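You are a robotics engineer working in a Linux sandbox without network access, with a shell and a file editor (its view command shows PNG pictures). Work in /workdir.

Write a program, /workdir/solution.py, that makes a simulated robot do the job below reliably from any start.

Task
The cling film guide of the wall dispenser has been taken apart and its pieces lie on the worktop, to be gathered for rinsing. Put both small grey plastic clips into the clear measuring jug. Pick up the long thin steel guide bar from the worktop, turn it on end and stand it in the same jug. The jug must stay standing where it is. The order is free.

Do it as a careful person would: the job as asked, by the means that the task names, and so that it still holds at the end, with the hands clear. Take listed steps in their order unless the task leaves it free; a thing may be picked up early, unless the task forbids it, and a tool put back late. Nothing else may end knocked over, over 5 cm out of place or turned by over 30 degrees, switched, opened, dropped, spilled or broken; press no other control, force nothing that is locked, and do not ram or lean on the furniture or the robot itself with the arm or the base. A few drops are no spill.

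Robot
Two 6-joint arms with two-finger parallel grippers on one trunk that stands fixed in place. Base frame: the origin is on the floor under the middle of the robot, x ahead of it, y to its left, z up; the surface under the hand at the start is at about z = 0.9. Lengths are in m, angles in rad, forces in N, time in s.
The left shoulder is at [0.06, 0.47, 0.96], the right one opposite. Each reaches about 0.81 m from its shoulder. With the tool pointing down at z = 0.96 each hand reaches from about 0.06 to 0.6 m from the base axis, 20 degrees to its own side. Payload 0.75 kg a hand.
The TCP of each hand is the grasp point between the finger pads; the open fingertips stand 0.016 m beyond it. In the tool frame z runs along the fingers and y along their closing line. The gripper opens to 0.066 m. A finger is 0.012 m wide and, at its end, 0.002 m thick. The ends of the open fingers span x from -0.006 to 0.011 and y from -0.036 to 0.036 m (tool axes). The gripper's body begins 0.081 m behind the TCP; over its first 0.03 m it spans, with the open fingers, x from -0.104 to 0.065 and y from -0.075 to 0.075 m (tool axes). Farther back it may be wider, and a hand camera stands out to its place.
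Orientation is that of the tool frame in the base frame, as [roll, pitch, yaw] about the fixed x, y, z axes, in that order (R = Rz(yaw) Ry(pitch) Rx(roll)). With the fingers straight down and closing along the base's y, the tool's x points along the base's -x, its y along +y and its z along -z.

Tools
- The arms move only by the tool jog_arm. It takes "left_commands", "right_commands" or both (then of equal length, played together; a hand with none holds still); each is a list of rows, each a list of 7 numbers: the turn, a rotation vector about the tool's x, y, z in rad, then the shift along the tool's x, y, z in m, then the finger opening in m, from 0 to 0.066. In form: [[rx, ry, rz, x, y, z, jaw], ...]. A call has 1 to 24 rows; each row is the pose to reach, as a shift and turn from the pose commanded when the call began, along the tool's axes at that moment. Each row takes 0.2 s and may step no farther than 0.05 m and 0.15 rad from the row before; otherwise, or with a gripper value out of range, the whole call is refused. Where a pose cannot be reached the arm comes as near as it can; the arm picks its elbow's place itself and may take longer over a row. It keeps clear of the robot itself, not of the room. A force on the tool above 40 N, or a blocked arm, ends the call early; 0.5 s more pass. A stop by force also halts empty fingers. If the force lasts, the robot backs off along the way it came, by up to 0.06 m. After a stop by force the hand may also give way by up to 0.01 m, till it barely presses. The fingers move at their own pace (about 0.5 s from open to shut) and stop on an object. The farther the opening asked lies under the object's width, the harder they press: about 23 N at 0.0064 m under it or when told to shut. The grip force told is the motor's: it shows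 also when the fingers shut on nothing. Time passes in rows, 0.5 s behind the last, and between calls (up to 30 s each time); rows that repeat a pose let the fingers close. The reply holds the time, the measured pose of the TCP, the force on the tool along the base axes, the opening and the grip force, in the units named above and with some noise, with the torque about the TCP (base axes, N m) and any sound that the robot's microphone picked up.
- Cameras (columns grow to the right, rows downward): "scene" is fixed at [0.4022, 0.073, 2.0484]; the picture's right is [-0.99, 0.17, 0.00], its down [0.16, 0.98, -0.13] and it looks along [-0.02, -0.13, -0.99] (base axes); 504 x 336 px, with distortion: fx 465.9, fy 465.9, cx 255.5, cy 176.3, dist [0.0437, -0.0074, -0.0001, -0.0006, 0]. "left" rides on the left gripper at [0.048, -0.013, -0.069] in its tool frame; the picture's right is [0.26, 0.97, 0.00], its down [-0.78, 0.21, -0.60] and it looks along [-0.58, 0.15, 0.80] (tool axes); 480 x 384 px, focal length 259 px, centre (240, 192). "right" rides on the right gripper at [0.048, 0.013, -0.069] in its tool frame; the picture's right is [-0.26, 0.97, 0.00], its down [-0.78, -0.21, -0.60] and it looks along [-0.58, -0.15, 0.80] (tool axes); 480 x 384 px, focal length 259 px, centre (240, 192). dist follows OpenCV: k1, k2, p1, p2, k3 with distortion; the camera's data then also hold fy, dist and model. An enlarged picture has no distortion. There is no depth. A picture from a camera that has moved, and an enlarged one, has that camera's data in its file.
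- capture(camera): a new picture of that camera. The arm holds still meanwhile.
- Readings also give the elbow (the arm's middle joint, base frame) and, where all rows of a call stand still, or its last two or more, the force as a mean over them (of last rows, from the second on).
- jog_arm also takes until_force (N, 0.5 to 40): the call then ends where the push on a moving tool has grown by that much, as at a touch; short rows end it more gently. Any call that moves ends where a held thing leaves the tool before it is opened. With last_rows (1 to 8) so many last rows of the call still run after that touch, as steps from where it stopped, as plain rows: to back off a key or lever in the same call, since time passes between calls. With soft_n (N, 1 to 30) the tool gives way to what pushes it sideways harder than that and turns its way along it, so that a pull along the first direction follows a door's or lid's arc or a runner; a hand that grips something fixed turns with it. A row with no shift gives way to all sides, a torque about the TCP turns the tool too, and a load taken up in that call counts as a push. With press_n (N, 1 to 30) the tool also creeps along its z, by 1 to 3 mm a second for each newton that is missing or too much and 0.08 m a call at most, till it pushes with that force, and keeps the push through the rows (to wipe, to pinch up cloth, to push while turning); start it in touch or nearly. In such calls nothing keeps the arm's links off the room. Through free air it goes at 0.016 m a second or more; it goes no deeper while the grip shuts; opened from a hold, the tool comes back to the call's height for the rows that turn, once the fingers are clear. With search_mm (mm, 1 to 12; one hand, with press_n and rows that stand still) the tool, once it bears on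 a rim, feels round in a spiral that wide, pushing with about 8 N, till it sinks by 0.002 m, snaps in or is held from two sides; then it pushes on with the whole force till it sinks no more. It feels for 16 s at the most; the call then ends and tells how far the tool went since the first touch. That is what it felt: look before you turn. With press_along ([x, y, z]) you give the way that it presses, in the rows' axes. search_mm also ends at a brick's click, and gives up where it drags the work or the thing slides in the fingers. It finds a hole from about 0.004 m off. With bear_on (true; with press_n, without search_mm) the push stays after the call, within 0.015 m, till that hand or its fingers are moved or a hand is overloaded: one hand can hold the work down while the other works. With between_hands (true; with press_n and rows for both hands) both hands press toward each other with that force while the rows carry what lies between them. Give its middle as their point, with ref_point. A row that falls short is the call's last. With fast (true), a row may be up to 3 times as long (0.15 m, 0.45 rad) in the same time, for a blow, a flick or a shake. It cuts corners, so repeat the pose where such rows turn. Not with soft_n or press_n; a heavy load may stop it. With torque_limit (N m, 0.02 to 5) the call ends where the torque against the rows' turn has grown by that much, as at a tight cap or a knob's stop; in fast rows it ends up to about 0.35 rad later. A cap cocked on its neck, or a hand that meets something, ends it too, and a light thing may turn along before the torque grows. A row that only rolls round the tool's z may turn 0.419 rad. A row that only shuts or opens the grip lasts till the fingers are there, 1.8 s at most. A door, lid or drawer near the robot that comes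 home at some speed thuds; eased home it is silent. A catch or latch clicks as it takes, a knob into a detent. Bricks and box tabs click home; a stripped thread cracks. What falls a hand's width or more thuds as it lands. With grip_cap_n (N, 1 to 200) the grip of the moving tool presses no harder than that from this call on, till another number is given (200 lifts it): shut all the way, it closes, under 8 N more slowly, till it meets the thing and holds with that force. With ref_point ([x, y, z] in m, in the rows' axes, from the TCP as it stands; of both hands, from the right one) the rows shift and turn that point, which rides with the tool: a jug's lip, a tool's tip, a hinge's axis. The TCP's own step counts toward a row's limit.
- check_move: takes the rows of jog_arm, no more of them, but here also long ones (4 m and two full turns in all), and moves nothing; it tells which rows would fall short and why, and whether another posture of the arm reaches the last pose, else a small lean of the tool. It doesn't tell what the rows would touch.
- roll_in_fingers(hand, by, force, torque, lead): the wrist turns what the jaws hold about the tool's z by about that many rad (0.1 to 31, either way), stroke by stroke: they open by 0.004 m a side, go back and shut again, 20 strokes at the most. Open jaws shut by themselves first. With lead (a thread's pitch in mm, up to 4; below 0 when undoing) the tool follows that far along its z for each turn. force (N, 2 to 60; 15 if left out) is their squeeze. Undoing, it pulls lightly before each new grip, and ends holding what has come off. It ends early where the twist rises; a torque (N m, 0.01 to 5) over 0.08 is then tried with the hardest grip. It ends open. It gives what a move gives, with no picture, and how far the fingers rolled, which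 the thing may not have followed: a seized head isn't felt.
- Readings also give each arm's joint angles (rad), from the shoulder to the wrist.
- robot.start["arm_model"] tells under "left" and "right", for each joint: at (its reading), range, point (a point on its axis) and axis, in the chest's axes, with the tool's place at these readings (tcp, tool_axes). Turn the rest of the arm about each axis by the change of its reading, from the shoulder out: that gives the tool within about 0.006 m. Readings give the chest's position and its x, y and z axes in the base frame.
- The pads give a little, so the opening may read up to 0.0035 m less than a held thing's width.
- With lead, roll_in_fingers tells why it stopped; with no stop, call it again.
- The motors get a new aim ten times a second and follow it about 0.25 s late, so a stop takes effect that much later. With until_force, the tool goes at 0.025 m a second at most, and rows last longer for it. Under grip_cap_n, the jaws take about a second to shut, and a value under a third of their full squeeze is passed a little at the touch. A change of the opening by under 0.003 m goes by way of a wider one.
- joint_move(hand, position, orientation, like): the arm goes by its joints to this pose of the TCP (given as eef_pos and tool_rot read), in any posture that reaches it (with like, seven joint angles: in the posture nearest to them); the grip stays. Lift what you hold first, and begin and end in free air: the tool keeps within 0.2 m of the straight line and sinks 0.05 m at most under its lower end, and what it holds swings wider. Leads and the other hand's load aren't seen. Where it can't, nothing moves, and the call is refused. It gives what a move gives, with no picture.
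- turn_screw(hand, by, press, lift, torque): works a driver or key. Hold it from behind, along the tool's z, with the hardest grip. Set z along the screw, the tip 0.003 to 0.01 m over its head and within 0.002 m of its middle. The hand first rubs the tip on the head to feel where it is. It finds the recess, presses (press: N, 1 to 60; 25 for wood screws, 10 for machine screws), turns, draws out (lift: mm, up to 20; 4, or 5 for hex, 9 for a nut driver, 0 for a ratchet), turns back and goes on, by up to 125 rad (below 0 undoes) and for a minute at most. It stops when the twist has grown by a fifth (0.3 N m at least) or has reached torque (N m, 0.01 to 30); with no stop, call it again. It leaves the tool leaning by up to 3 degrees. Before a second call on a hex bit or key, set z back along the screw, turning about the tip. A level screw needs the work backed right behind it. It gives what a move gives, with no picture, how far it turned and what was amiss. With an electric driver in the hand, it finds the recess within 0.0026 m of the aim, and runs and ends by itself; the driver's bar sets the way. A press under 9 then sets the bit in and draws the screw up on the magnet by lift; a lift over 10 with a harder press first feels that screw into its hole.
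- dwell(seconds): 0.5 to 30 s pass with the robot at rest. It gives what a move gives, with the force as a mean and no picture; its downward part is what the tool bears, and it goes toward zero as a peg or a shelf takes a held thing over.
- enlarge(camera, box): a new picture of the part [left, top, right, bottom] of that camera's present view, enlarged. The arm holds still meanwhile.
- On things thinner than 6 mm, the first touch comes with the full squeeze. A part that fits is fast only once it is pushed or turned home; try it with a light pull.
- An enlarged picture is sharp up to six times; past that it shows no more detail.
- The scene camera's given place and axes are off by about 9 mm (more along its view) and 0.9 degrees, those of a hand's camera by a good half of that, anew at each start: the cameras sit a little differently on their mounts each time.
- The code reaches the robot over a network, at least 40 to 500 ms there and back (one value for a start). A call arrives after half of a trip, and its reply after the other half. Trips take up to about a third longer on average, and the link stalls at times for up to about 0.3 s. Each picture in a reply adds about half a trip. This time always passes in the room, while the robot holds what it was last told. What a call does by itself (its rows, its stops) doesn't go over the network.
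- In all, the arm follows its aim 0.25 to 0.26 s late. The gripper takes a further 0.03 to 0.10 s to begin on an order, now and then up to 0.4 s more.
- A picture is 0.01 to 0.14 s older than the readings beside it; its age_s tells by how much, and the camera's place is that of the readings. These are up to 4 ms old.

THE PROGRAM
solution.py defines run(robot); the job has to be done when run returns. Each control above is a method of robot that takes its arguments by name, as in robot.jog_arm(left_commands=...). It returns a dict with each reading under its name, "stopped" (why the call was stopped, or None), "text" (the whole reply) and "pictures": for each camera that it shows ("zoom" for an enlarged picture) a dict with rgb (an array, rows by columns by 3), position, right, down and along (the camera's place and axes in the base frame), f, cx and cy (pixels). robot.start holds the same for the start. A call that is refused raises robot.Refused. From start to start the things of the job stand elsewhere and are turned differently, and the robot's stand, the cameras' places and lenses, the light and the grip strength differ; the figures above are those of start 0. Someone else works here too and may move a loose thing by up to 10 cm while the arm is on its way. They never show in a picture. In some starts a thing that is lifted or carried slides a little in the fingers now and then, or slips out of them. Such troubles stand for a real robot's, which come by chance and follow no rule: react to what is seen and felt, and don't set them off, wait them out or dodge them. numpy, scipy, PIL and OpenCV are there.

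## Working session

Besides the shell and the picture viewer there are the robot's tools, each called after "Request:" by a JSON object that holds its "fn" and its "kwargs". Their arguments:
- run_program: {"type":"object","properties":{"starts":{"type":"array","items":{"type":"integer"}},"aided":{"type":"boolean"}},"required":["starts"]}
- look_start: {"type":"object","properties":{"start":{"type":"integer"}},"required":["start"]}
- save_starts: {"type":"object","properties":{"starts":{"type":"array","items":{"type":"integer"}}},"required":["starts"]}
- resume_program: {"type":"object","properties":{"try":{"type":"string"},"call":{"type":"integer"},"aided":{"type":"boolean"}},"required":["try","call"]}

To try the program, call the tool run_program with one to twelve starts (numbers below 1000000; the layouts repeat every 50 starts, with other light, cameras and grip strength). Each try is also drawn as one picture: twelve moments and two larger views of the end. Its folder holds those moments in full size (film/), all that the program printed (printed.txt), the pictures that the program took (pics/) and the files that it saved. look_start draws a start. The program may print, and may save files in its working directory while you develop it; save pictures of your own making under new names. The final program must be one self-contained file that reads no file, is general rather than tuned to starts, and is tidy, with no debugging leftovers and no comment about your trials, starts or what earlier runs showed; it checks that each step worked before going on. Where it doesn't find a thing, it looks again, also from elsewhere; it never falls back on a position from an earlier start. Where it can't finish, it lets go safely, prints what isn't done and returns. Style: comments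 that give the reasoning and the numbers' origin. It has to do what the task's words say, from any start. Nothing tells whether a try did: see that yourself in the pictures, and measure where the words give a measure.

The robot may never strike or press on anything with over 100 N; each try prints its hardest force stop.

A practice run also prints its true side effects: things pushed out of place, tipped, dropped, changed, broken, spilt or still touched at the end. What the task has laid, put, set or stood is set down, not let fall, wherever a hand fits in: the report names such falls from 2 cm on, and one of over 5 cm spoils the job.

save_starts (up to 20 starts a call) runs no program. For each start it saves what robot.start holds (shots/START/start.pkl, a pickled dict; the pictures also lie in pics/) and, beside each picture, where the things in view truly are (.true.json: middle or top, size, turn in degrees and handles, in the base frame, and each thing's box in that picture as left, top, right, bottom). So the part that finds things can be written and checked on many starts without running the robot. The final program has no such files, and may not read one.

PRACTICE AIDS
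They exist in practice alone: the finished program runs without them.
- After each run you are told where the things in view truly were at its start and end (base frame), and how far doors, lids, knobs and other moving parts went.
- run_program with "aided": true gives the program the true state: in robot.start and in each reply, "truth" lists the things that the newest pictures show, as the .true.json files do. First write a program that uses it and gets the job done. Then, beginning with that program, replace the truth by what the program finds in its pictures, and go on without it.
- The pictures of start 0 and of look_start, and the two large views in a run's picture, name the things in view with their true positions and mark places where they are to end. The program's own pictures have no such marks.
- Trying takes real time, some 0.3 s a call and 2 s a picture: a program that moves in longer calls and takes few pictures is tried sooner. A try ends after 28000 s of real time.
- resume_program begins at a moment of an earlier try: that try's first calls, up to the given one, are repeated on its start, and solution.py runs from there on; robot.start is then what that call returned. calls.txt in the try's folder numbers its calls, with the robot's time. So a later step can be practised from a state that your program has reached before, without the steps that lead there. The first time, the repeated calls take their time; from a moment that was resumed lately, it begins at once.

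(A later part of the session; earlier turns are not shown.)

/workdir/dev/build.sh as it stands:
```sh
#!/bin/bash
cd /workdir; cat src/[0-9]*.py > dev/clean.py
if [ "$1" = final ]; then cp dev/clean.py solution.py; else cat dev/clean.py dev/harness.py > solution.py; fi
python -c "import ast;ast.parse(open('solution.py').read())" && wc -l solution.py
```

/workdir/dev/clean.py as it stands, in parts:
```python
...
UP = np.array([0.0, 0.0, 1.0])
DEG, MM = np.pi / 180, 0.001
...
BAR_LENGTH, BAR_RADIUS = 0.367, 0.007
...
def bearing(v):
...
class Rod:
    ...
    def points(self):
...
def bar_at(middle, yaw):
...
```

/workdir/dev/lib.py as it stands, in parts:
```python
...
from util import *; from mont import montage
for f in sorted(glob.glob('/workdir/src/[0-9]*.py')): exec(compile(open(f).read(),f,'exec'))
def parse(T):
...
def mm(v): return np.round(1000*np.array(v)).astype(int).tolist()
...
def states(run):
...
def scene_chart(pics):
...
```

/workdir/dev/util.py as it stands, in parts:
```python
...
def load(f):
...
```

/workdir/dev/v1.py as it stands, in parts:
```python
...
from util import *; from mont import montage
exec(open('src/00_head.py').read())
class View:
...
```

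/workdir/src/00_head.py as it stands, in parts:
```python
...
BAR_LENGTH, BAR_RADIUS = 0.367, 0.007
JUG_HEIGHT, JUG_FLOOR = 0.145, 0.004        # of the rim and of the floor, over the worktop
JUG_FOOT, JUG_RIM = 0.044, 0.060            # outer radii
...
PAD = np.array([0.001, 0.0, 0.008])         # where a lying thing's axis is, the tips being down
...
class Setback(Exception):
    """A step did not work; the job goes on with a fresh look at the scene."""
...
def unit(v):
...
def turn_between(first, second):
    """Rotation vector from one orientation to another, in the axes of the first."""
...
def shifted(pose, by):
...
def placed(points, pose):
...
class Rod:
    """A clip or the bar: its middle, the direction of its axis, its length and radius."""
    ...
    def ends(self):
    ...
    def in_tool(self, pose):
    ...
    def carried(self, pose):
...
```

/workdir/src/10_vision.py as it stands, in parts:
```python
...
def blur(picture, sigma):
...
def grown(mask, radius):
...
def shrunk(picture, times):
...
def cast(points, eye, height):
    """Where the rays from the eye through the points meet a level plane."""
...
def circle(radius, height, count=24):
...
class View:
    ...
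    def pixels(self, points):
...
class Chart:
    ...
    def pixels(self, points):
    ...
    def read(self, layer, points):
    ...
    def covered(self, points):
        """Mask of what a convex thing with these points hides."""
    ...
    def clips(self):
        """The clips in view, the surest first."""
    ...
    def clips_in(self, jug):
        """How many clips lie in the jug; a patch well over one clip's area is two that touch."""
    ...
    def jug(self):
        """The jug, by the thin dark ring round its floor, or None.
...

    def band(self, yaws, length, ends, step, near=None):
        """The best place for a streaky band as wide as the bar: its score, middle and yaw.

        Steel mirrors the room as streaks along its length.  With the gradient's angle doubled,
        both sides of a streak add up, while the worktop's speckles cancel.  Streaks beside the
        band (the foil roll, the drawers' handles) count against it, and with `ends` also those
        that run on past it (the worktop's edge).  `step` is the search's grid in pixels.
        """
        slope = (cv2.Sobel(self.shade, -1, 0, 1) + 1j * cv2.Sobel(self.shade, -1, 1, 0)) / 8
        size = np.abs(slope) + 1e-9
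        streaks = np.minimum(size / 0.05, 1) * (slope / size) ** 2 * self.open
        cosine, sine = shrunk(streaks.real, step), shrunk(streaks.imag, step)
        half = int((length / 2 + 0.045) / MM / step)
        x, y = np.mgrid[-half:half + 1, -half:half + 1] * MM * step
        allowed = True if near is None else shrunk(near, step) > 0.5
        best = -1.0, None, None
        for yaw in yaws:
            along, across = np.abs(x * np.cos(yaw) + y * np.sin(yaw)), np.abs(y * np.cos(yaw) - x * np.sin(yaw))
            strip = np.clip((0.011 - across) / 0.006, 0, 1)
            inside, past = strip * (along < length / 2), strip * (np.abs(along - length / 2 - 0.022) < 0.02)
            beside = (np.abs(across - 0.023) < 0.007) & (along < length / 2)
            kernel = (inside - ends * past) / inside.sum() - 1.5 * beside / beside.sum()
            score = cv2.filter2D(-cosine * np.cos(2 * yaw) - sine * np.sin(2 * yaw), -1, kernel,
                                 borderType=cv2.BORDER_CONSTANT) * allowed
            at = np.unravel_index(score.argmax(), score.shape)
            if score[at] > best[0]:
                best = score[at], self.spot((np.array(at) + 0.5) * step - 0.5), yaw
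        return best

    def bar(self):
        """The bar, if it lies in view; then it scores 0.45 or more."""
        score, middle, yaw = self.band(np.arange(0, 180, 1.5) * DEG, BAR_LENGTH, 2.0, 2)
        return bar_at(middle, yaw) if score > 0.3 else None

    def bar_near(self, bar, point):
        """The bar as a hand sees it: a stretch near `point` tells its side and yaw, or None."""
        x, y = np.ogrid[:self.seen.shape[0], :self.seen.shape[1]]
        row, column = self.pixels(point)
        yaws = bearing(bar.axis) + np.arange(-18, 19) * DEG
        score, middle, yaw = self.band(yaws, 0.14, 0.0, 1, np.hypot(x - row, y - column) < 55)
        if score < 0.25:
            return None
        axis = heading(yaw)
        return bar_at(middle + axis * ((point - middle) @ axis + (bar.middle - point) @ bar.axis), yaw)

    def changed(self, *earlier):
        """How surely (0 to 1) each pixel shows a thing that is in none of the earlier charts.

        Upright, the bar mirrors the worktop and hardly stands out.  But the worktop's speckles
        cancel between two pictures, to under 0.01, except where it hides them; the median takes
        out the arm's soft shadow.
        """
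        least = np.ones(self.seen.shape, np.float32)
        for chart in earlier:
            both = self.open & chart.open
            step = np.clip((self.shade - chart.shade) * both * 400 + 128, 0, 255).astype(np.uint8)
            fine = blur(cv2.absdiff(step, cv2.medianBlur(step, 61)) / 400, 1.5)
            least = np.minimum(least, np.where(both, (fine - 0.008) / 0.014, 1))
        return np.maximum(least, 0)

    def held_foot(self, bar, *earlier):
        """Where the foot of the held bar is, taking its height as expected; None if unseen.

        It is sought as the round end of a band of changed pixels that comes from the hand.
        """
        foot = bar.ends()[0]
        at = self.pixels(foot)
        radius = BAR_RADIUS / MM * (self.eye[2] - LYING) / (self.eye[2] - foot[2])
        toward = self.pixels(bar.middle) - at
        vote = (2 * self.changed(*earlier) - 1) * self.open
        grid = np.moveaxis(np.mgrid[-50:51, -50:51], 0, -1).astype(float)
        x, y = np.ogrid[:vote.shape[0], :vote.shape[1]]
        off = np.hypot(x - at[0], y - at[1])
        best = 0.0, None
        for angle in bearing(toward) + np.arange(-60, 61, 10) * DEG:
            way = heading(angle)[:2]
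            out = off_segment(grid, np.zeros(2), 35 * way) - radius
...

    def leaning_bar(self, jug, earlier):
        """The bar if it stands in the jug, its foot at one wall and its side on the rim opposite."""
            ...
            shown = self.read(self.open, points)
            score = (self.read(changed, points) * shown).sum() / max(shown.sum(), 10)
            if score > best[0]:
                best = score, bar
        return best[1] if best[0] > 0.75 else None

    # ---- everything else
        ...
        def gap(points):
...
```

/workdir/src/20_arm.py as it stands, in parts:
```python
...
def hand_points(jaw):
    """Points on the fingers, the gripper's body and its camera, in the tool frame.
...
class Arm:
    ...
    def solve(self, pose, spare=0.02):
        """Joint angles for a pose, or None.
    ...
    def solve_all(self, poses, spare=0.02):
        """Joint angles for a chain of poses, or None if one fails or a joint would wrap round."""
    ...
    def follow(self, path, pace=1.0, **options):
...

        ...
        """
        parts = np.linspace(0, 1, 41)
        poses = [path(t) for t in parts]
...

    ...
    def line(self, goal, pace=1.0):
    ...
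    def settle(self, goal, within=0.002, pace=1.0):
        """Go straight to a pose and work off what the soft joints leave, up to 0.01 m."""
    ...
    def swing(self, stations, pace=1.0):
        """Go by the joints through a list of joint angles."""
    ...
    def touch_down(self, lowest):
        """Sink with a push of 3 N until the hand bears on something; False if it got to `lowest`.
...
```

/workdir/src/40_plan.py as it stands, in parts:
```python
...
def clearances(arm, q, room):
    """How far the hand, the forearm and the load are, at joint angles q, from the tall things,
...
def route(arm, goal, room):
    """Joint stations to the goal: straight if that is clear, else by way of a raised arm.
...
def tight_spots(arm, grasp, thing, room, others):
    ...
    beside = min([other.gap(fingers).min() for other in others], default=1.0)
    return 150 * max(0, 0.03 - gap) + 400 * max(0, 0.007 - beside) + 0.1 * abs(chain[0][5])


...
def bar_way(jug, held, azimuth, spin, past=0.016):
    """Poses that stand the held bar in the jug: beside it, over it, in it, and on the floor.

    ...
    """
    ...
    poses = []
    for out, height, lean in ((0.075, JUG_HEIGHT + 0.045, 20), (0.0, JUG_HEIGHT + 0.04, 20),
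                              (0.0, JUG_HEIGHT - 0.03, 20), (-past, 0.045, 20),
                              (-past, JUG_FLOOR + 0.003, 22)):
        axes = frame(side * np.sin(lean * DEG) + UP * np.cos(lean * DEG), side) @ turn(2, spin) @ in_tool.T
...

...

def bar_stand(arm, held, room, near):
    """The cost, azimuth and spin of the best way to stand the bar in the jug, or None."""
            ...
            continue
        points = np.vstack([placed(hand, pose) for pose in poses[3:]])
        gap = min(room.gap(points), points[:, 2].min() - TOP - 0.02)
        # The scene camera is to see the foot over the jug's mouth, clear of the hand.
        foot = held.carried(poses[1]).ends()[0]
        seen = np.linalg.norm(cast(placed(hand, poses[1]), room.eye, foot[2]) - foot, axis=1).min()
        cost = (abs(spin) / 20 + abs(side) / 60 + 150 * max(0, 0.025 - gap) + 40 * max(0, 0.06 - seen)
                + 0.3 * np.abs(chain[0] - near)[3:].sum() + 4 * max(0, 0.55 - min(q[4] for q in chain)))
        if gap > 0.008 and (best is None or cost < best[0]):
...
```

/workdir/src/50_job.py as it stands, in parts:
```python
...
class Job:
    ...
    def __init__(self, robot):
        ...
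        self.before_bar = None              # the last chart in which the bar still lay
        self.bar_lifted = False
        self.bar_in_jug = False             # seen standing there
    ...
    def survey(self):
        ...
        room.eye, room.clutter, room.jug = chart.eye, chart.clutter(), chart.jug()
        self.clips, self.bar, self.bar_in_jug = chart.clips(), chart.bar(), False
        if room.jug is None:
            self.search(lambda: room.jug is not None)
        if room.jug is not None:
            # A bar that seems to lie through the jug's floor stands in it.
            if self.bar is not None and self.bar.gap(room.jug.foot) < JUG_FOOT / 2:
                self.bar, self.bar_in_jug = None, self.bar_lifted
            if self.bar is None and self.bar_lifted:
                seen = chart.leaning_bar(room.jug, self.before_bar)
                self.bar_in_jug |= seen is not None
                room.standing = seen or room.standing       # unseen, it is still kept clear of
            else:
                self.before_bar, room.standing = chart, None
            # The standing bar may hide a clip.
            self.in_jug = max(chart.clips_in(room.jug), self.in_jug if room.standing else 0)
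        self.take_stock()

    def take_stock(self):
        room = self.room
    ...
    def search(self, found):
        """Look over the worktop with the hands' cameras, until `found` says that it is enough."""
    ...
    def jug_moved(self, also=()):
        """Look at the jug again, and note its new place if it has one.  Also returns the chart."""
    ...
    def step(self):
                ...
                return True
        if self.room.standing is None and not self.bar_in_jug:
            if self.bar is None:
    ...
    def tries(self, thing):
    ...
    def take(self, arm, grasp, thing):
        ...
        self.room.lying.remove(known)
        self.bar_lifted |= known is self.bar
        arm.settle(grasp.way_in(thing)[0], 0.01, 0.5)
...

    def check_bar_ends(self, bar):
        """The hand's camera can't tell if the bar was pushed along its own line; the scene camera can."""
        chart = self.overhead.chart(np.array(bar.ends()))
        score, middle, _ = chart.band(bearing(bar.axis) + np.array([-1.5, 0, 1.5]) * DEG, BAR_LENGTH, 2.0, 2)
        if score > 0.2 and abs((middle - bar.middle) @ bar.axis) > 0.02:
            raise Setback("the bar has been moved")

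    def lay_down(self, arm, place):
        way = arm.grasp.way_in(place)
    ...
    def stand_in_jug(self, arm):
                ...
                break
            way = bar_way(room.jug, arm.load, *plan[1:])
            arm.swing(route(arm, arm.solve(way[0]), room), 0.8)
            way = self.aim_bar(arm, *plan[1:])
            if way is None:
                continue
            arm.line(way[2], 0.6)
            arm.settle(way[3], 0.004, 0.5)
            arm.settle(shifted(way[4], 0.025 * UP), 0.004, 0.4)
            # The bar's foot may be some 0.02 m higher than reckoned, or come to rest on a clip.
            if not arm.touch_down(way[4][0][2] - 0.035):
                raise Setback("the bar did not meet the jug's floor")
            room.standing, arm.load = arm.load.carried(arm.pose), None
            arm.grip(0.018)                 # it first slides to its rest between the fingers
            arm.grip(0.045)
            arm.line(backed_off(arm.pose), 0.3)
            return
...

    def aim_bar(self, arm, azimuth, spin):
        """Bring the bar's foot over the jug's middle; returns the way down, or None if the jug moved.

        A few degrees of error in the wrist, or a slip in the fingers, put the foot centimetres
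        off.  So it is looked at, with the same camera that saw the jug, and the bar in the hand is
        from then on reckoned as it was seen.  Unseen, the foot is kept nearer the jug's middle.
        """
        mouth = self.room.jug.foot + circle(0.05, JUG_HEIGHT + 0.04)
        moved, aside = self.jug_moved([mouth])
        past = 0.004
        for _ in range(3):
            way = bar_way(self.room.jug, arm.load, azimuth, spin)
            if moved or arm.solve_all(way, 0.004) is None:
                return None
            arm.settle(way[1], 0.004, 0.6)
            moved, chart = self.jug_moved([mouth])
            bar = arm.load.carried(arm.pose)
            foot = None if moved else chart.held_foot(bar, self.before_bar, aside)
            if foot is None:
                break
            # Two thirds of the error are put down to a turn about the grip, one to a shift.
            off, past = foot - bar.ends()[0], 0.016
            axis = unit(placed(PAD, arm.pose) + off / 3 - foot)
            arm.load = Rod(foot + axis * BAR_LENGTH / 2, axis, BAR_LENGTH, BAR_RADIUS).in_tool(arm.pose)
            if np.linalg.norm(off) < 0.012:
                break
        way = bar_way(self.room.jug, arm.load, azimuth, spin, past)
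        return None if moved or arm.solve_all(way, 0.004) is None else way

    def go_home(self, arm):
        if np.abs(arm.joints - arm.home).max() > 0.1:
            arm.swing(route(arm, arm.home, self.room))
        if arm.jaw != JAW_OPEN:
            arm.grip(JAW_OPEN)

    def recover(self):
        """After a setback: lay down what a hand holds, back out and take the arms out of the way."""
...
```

View /workdir/dev/m.png

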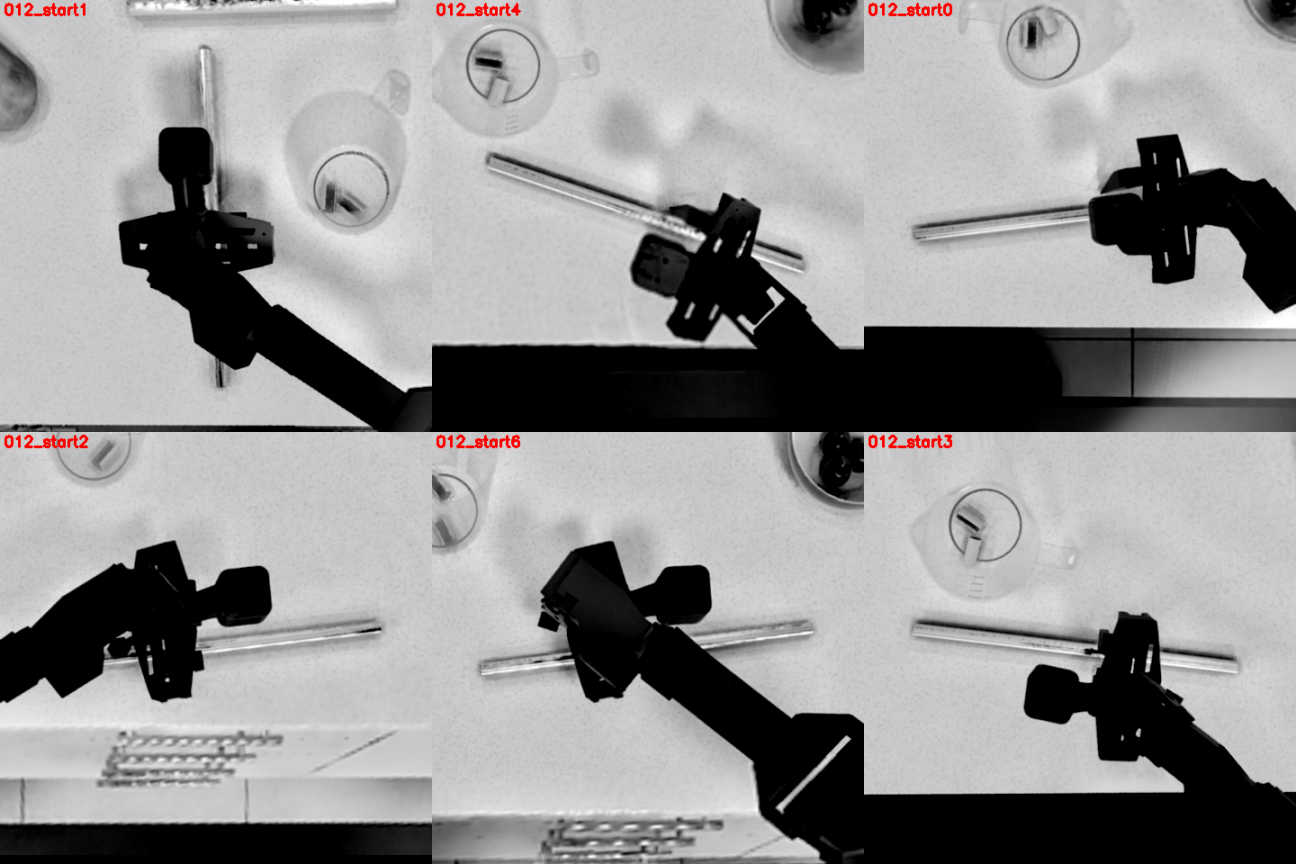

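```bash
cd /workdir && python - <<'E'
f='src/10_vision.py'; s=open(f).read()
a=s.index('    def band(self'); b=s.index('        cosine, sine = shrunk(streaks.real')
s=s[:a]+'''    def streaks(self):
        """The direction of the streaks at each pixel, as a complex number at twice their angle.

        Steel mirrors the room as streaks along its length.  With the angle doubled, both sides
        of a streak add up, while the worktop's speckles cancel.
        """
        slope = (cv2.Sobel(self.shade, -1, 0, 1) + 1j * cv2.Sobel(self.shade, -1, 1, 0)) / 8
        size = np.abs(slope) + 1e-9
        return -np.minimum(size / 0.05, 1) * (slope / size) ** 2 * self.open

    def band(self, yaws, length, ends, step, near=None):
        """The best place for a streaky band as wide as the bar: its score, middle and yaw.

        Streaks beside the band (the foil roll, the drawers' handles) count against it, and with
        `ends` also those that run on past it (the worktop's edge).  `step` is the search's grid
        in pixels.
        """
        streaks = self.streaks()
'''+s[b:]
s=s.replace("cv2.filter2D(-cosine * np.cos(2 * yaw) - sine * np.sin(2 * yaw)","cv2.filter2D(cosine * np.cos(2 * yaw) + sine * np.sin(2 * yaw)")
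s=s.replace('''    def bar_near(self''','''    def bar_ends(self, bar):
        """For each end of the bar that is in view, how sharply the streaks stop there."""
        along = (self.streaks() * np.exp(-2j * bearing(bar.axis))).real
        patch = np.array([bar.axis * a + np.cross(UP, bar.axis) * b for a, b in
                          product(np.arange(-10, 11) * MM, np.arange(-8, 9) * MM)])
        steps = []
        for way in (-bar.axis, bar.axis):
            inside, past = (bar.middle + way * (BAR_LENGTH / 2 + out) + patch for out in (-0.016, 0.016))
            if self.read(self.open, np.vstack([inside, past])).mean() > 0.9:
                steps.append(self.read(along, inside).mean() - max(0, self.read(along, past).mean()))
        return steps

    def bar_near(self''')
open(f,'w').write(s)
E
cat > dev/v14.py <<'E'
exec(open('dev/lib.py').read())
for run in sys.argv[1:]:
    S,L,P=states(run); done=False
    js=[i for i,(n,kw,r,t) in enumerate(L) if t=='check_bar_ends']
    if not js: continue
    js=[i for i in js if i<js[0]+8]
    surv=[x for x in S if x[0]=='survey' and x[1]<js[0]][-1]
    B=scene_chart(surv[4]); bar=B.bar(); N=scene_chart([p for p in P if p[0] in js])
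    print(run,'survey',np.round(B.bar_ends(bar),2),[np.round(N.bar_ends(bar_at(bar.middle+sh*bar.axis,bearing(bar.axis))),2).tolist() for sh in (-0.06,-0.03,0,0.03,0.06)])
    ch=scene_chart([x for x in S if x[0]=='survey'][-1][4]); s,m,y=ch.band(np.arange(0,180,1.5)*DEG,BAR_LENGTH,2.0,2); b=bar_at(m,y); n=np.cross(UP,b.axis)
    print('    last %.2f'%s,mm(m),round(y/DEG),'ends',np.round(ch.bar_ends(b),2),'sides',[(round(ch.read(ch.open,b.points()+k*n).mean(),2),np.percentile(ch.read(ch.shade,b.points()+k*n),[20,80]).round(2).tolist()) for k in(-0.02,0.02)])
    n=np.cross(UP,bar.axis); print('    real %.2f'%B.band(np.arange(0,180,1.5)*DEG,BAR_LENGTH,2.0,2)[0],[(round(B.read(B.open,bar.points()+k*n).mean(),2),np.percentile(B.read(B.shade,bar.points()+k*n),[20,80]).round(2).tolist()) for k in(-0.02,0.02)])
E
python dev/v14.py 012_start1 012_start4 012_start0 012_start2 012_start6 012_start3
```

```text
012_start1 survey [0.51 0.62] [[-0.13], [-0.08], [0.64], [-0.11], [-0.25]]
    last 0.40 [466, -6, 907] 3 ends [0.49 0.62] sides [(np.float64(1.0), [-0.03, 0.01]), (np.float64(1.0), [-0.07, -0.02])]
    real 0.40 [(np.float64(1.0), [-0.03, 0.01]), (np.float64(1.0), [-0.07, -0.02])]
012_start4 survey [0.78 0.55] [[0.0, 0.1], [-0.09, -0.02], [0.73, 0.55], [0.11, -0.15], [0.0]]
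    last 0.47 [462, 60, 907] 10 ends [ 0.48 -0.01] sides [(np.float64(1.0), [-0.02, 0.02]), (np.float64(1.0), [-0.03, 0.02])]
    real 0.60 [(np.float64(1.0), [-0.08, -0.04]), (np.float64(1.0), [-0.02, 0.01])]
012_start0 survey [0.7  0.64] [[0.1], [-0.01], [0.64], [-0.08], [-0.02]]
    last 0.35 [258, -336, 907] 88 ends [] sides [(np.float64(1.0), [0.01, 0.1]), (np.float64(0.83), [-0.66, -0.05])]
    real 0.53 [(np.float64(1.0), [-0.06, -0.02]), (np.float64(1.0), [-0.06, -0.03])]
012_start2 survey [0.74 0.45] [[-0.03], [-0.05], [0.77], [-0.08], [-0.02]]
    last 0.33 [702, 164, 907] 64 ends [ 0.19 -0.  ] sides [(np.float64(1.0), [-0.03, 0.0]), (np.float64(1.0), [-0.03, 0.03])]
    real 0.53 [(np.float64(1.0), [-0.06, -0.02]), (np.float64(1.0), [0.01, 0.04])]
012_start6 survey [0.61 0.61] [[-0.01, 0.11], [-0.09, -0.02], [0.53, 0.61], [-0.01, -0.13], [0.14, -0.03]]
    last 0.30 [647, -146, 907] 111 ends [-0.02  0.36] sides [(np.float64(1.0), [-0.15, 0.02]), (np.float64(1.0), [-0.06, 0.02])]
    real 0.52 [(np.float64(1.0), [-0.02, 0.01]), (np.float64(1.0), [-0.08, -0.06])]
012_start3 survey [0.64 0.67] [[0.03, 0.02], [-0.04, 0.01], [0.59, 0.67], [0.28, -0.17], [0.02, 0.01]]
    last 0.50 [423, 58, 907] 27 ends [0.42] sides [(np.float64(1.0), [-0.02, 0.02]), (np.float64(0.96), [-0.08, 0.03])]
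    real 0.50 [(np.float64(1.0), [-0.1, -0.03]), (np.float64(1.0), [-0.03, -0.0])]
```

```bash
cd /workdir && cat > dev/ed.py <<'E'
def sub(f,a,b):
    s=open(f).read(); assert s.count(a)==1,(f,a,s.count(a)); open(f,'w').write(s.replace(a,b))
def between(f,a,b,new):
    s=open(f).read(); i=s.index(a); j=s.index(b,i+1); open(f,'w').write(s[:i]+new+s[j:])
H,V,A,P,J=['/workdir/src/'+n for n in('00_head.py','10_vision.py','20_arm.py','40_plan.py','50_job.py')]
E
python - <<'E'
exec(open('dev/ed.py').read())
sub(A,"parts = np.linspace(0, 1, 41)","parts = np.linspace(0, 1, 121)      # 120 divides evenly among a route's legs")
between(V,'    def bar(self):','    def bar_ends','''    def bar(self):
        """The bar, if it lies in view; then it scores 0.4 or more.

        A stretch of the worktop's edge may come near that, but has no end of its own.
        """
        allowed, found = np.ones(self.seen.shape, bool), []
        while len(found) < 3:
            score, middle, yaw = self.band(np.arange(0, 180, 1.5) * DEG, BAR_LENGTH, 2.0, 2, allowed)
            if score < 0.3:
                break
            found.append(bar_at(middle, yaw))
            if any(self.bar_ends(found[-1])):
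                return found[-1]
            allowed &= ~grown(self.covered(found[-1].points()), 20)
        return found[0] if found else None

''')
sub(V,'''        """For each end of the bar that is in view, how sharply the streaks stop there."""''','''        """For each end of a lying bar that is in view, whether the streaks do stop there.

        At a true end they drop by 0.45 or more; 0.03 m off it, by 0.15 at most.
        """''')
sub(V,"        steps = []\n        for way","        stops = []\n        for way")
sub(V,'''                steps.append(self.read(along, inside).mean() - max(0, self.read(along, past).mean()))
        return steps''','''                stops.append(self.read(along, inside).mean() - max(0, self.read(along, past).mean()) > 0.25)
        return stops''')
sub(V,"def band(self, yaws, length, ends, step, near=None):","def band(self, yaws, length, ends, step, allowed):")
sub(V,"        allowed = True if near is None else shrunk(near, step) > 0.5\n","        allowed = shrunk(allowed, step) > 0.5\n")
sub(V,"`step` is the search's grid\n        in pixels.","`step` is the search's grid\n        in pixels, `allowed` a mask for the middle.")
between(V,'    def changed(self','    def held_foot','''    def changed(self, earlier):
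        """How surely (0 to 1) each pixel shows a thing that is not in the earlier chart.

        Upright, the bar mirrors the worktop and hardly stands out.  But the worktop's speckles
        cancel between two pictures, to under 0.01, except where it hides them; the median takes
        out the arm's soft shadow.
        """
        both = self.open & earlier.open
        step = np.clip((self.shade - earlier.shade) * both * 400 + 128, 0, 255).astype(np.uint8)
        fine = blur(cv2.absdiff(step, cv2.medianBlur(step, 61)) / 400, 1.5)
        return np.where(both, np.clip((fine - 0.008) / 0.014, 0, 1), 1)

    def bare(self, jug):
        """Distance of each pixel from anything but bare worktop."""
        busy = ~self.open | (np.abs(blur(self.shade, 1.5)) > 0.15) | self.covered(jug.foot + circle(JUG_FOOT, 0.0))
        return ndimage.distance_transform_edt(~busy) * MM

''')
sub(V,'''    def held_foot(self, bar, *earlier):''','''    def held_foot(self, bar, jug, earlier):''')
sub(V,'''        It is sought as the round end of a band of changed pixels that comes from the hand.
''','''        It is sought as the round end of a band of changed pixels that comes from the hand.  Only
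        bare worktop has a vote: where there is contrast, the arm's shadow makes changes too.
''')
sub(V,"vote = (2 * self.changed(*earlier) - 1) * self.open","vote = (2 * self.changed(earlier) - 1) * self.open * (earlier.bare(jug) > 0.004)")
sub(P,"return 150 * max(0, 0.03 - gap) + 400 * max(0, 0.007 - beside) + 0.1 * abs(chain[0][5])","return 150 * max(0, 0.03 - gap) + 500 * max(0, 0.007 - beside) + 3 * (beside < 0.001) + 0.1 * abs(chain[0][5])")
sub(P,"Poses that stand the held bar in the jug: beside it, over it, in it, and on the floor.","Poses that stand the held bar in the jug: over it, in its mouth, low in it, on its floor.")
sub(P,'''    for out, height, lean in ((0.075, JUG_HEIGHT + 0.045, 20), (0.0, JUG_HEIGHT + 0.04, 20),
                              (0.0, JUG_HEIGHT - 0.03, 20), (-past, 0.045, 20),
                              (-past, JUG_FLOOR + 0.003, 22)):''','''    for out, height, lean in ((0.0, JUG_HEIGHT + 0.055, 20), (0.0, JUG_HEIGHT - 0.03, 20),
                              (-past, 0.045, 20), (-past, JUG_FLOOR + 0.003, 22)):''')
sub(P,"for pose in poses[3:]])","for pose in poses[2:]])")
sub(P,'''        # The scene camera is to see the foot over the jug's mouth, clear of the hand.
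        foot = held.carried(poses[1]).ends()[0]
        seen = np.linalg.norm(cast(placed(hand, poses[1]), room.eye, foot[2]) - foot, axis=1).min()
        cost = (abs(spin) / 20 + abs(side) / 60 + 150 * max(0, 0.025 - gap) + 40 * max(0, 0.06 - seen)
''','''        cost = (abs(spin) / 20 + abs(side) / 60 + 150 * max(0, 0.025 - gap) + hiding(held, poses[0], room) * 40
''')
sub(P,'''def bar_stand(arm''','''def hiding(held, pose, room):
    """How far the hand reaches into the scene camera's view of the bar's last 0.04 m."""
    foot = held.carried(pose).ends()[0]
    hand = cast(placed(hand_points(0.02), pose), room.eye, foot[2])
    return max(0.0, 0.04 - np.linalg.norm(hand - foot, axis=1).min())


def showing_pose(arm, over, room, chart, failed):
    """A pose level with `over` and near it, in which the scene camera sees the bar's foot before
    0.05 m of bare worktop; not near those in `failed`.  The arm errs much the same in both."""
    bare, options = chart.bare(room.jug), []
    for shift in np.vstack([np.zeros(3)] + [circle(out, 0.0) for out in (0.02, 0.04, 0.06, 0.09, 0.12)]):
        pose = shifted(over, shift)
        q = arm.solve(pose)
        if q is not None and min(clearances(arm, q, room)) > 0.025:
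            lacking = np.maximum(0, [0.05, 0.03, 0.015] - chart.read(bare, arm.load.carried(pose).points()[:9:4]))
            again = sum(np.linalg.norm(pose[0] - other[0]) < 0.05 for other in failed)
            options.append((np.linalg.norm(shift) + lacking @ [4, 2, 1] + 6 * hiding(arm.load, pose, room) + again, pose))
    return min(options, key=lambda option: option[0], default=(0, over))[1]


def bar_stand(arm''')
between(J,'        self.clips, self.bar, self.bar_in_jug = chart.clips()','    def take_stock','''        self.clips, self.bar, self.bar_in_jug = chart.clips(), chart.bar(), False
        if room.jug is None:
            self.search(lambda: room.jug is not None)
        if room.jug is not None:
            # From above, the standing bar passes for a lying one, but for its ends and its place.
            lies = self.bar and sum(chart.bar_ends(self.bar)) == 2 and self.bar.gap(room.jug.foot) > JUG_FOOT / 2
            if lies or not self.bar_lifts:
                room.standing = None
            else:
                seen = chart.leaning_bar(room.jug, self.before_bar)
                self.bar_in_jug, room.standing = seen is not None, seen or room.standing
            if room.standing is None:
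                self.before_bar, self.in_jug = chart, chart.clips_in(room.jug)
            else:                           # the bar may hide a clip
                self.bar, self.in_jug = None, max(self.in_jug, chart.clips_in(room.jug))
        self.take_stock()

''')
sub(J,"self.bar_lifted = False","self.bar_lifts = 0")
sub(J,"self.bar_lifted |= known is self.bar","self.bar_lifts += known is self.bar")
sub(J,"if self.room.standing is None and not self.bar_in_jug:","if self.room.standing is None:")
between(J,'    def check_bar_ends','    def lay_down','''    def check_bar_ends(self, bar):
        """The hand's camera can't tell if the bar was pushed along its own line; the scene camera can."""
        if not all(self.overhead.chart(np.array(bar.ends())).bar_ends(bar)) and len(self.tries(bar)) < 2:
            raise Setback("the bar has been moved")

''')
between(J,'            way = bar_way(room.jug, arm.load, *plan[1:])','            room.standing, arm.load','''            way = self.aim_bar(arm, *plan[1:])
            if way is None:
                continue
            arm.settle(way[0], 0.004, 0.6)
            if self.jug_moved()[0]:
                continue
            arm.line(way[1], 0.6)
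            arm.settle(way[2], 0.004, 0.5)
            arm.settle(shifted(way[3], 0.025 * UP), 0.004, 0.4)
            # The bar's foot may be some 0.02 m higher than reckoned, or come to rest on a clip.
            if not arm.touch_down(way[3][0][2] - 0.035):
                raise Setback("the bar did not meet the jug's floor")
''')
between(J,'    def aim_bar','    def go_home','''    def aim_bar(self, arm, azimuth, spin):
        """Show the bar's foot to the scene camera; returns the way down, or None if the jug moved.

        A few degrees of error in the wrist, or a slip in the fingers, put the foot centimetres
        off.  So it is looked at, with the same camera that saw the jug, and the bar in the hand is
        from then on reckoned as it was seen.  If the foot is not found, the bar is laid down and
        taken afresh; the second time it goes in unseen, nearer the jug's middle.
        """
        room, failed, seen = self.room, [], False
        for _ in range(4):
            pose = showing_pose(arm, bar_way(room.jug, arm.load, azimuth, spin)[0], room, self.before_bar, failed)
            if arm.solve(pose) is None:
                return None
            if np.linalg.norm(turn_between(arm.pose[1], pose[1])) > 20 * DEG:
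                arm.swing(route(arm, arm.solve(pose), room), 0.8)
            arm.settle(pose, 0.006, 0.6)
            bar = arm.load.carried(arm.pose)
            moved, chart = self.jug_moved([bar.ends()[0] + circle(0.05, 0.0)])
            if moved:
                return None
            foot = chart.held_foot(bar, room.jug, self.before_bar)
            if foot is None:
                failed.append(pose)
                continue
            # Two thirds of the error are put down to a turn about the grip, one to a shift.
            off, seen = foot - bar.ends()[0], True
            axis = unit(placed(PAD, arm.pose) + off / 3 - foot)
            arm.load = Rod(foot + axis * BAR_LENGTH / 2, axis, BAR_LENGTH, BAR_RADIUS).in_tool(arm.pose)
            if np.linalg.norm(off) < 0.012:
                break
        if not seen and self.bar_lifts < 2:
            raise Setback("the bar's foot is not where it should be")
        way = bar_way(room.jug, arm.load, azimuth, spin, 0.016 if seen else 0.004)
        return None if arm.solve_all(way, 0.004) is None else way

''')
E
sed -i 's/ch.band(np.arange(0,180,1.5)\*DEG,BAR_LENGTH,2.0,2)/ch.band(np.arange(0,180,1.5)*DEG,BAR_LENGTH,2.0,2,ch.seen)/' dev/lib.py dev/v11.py
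cat > dev/v15.py <<'E'
exec(open('dev/lib.py').read())
for run in sys.argv[1:]:
    S,L,P=states(run); sv=[x for x in S if x[0]=='survey']; t=[i for i,l in enumerate(L) if l[3]=='stand_in_jug']
    if not t: continue
    B=scene_chart([x for x in sv if x[1]<t[0]][-1][4]); N=scene_chart([x for x in sv if x[1]>t[-1]][0][4]); j=N.jug()
    t0=time.time(); b=N.bar(); t1=time.time(); lb=N.leaning_bar(j,B); t2=time.time()
    print(run,'lying',b and (mm(b.middle),N.bar_ends(b),round(b.gap(j.foot),3)),'leaning',lb and (mm(lb.middle),),'in',N.clips_in(j),'%.1f %.1f'%(t1-t0,t2-t1))
E
python dev/v15.py 012_start4 012_start0 012_start2 012_start6 012_start3; dev/build.sh
```

```text
012_start4 lying ([462, 60, 907], [np.True_, np.False_], np.float64(0.005)) leaning ([480, 57, 1067],) in 1 1.6 0.1
012_start0 lying ([258, -350, 907], [], np.float64(0.324)) leaning ([536, -95, 1067],) in 2 5.5 0.1
012_start2 lying ([702, 164, 907], [np.False_, np.False_], np.float64(0.033)) leaning ([549, 36, 1067],) in 1 3.7 0.1
012_start6 lying None leaning ([507, -12, 1067],) in 2 2.1 0.1
012_start3 lying ([423, 58, 907], [np.True_], np.float64(0.002)) leaning ([507, 86, 1067],) in 2 1.5 0.1
1502 solution.py
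```

```bash
cd /workdir && python - <<'E'
exec(open('dev/ed.py').read())
sub(V,'''            score = (self.read(changed, points) * shown).sum() / max(shown.sum(), 10)
            if score > best[0]:
                best = score, bar
        return best[1] if best[0] > 0.75 else None
''','''            spacing = np.linalg.norm(np.diff(self.pixels(points), axis=0), axis=1).mean() * MM
            score = ((self.read(changed, points) - 0.6) * shown).sum() * spacing
            if score > best[0]:
                best = score, bar
        # Even leaning toward the camera, it shows over 0.08 m; that scores 0.03.
        return best[1] if best[0] > 0.02 else None
''')
E
sed -i 's/^        return best\[1\] if best\[0\] > 0.02 else None/        print(best[0])\n&/' src/10_vision.py; python dev/v15.py 012_start4 012_start0 012_start2 012_start6 012_start3; sed -i '/^        print(best\[0\])/d' src/10_vision.py; dev/build.sh
```

```text
0.09694006403153124
012_start4 lying ([462, 60, 907], [np.True_, np.False_], np.float64(0.005)) leaning ([466, 55, 1060],) in 1 1.4 0.1
0.08110643593985632
012_start0 lying ([258, -350, 907], [], np.float64(0.324)) leaning ([515, -117, 1051],) in 2 4.2 0.1
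0.07786939909198635
012_start2 lying ([702, 164, 907], [np.False_, np.False_], np.float64(0.033)) leaning ([568, 80, 1067],) in 1 2.8 0.1
0.090388759199306
012_start6 lying None leaning ([536, -70, 1060],) in 2 1.6 0.2
0.10092732172882489
012_start3 lying ([423, 58, 907], [np.True_], np.float64(0.002)) leaning ([494, 81, 1060],) in 2 1.5 0.1
1504 solution.py
```

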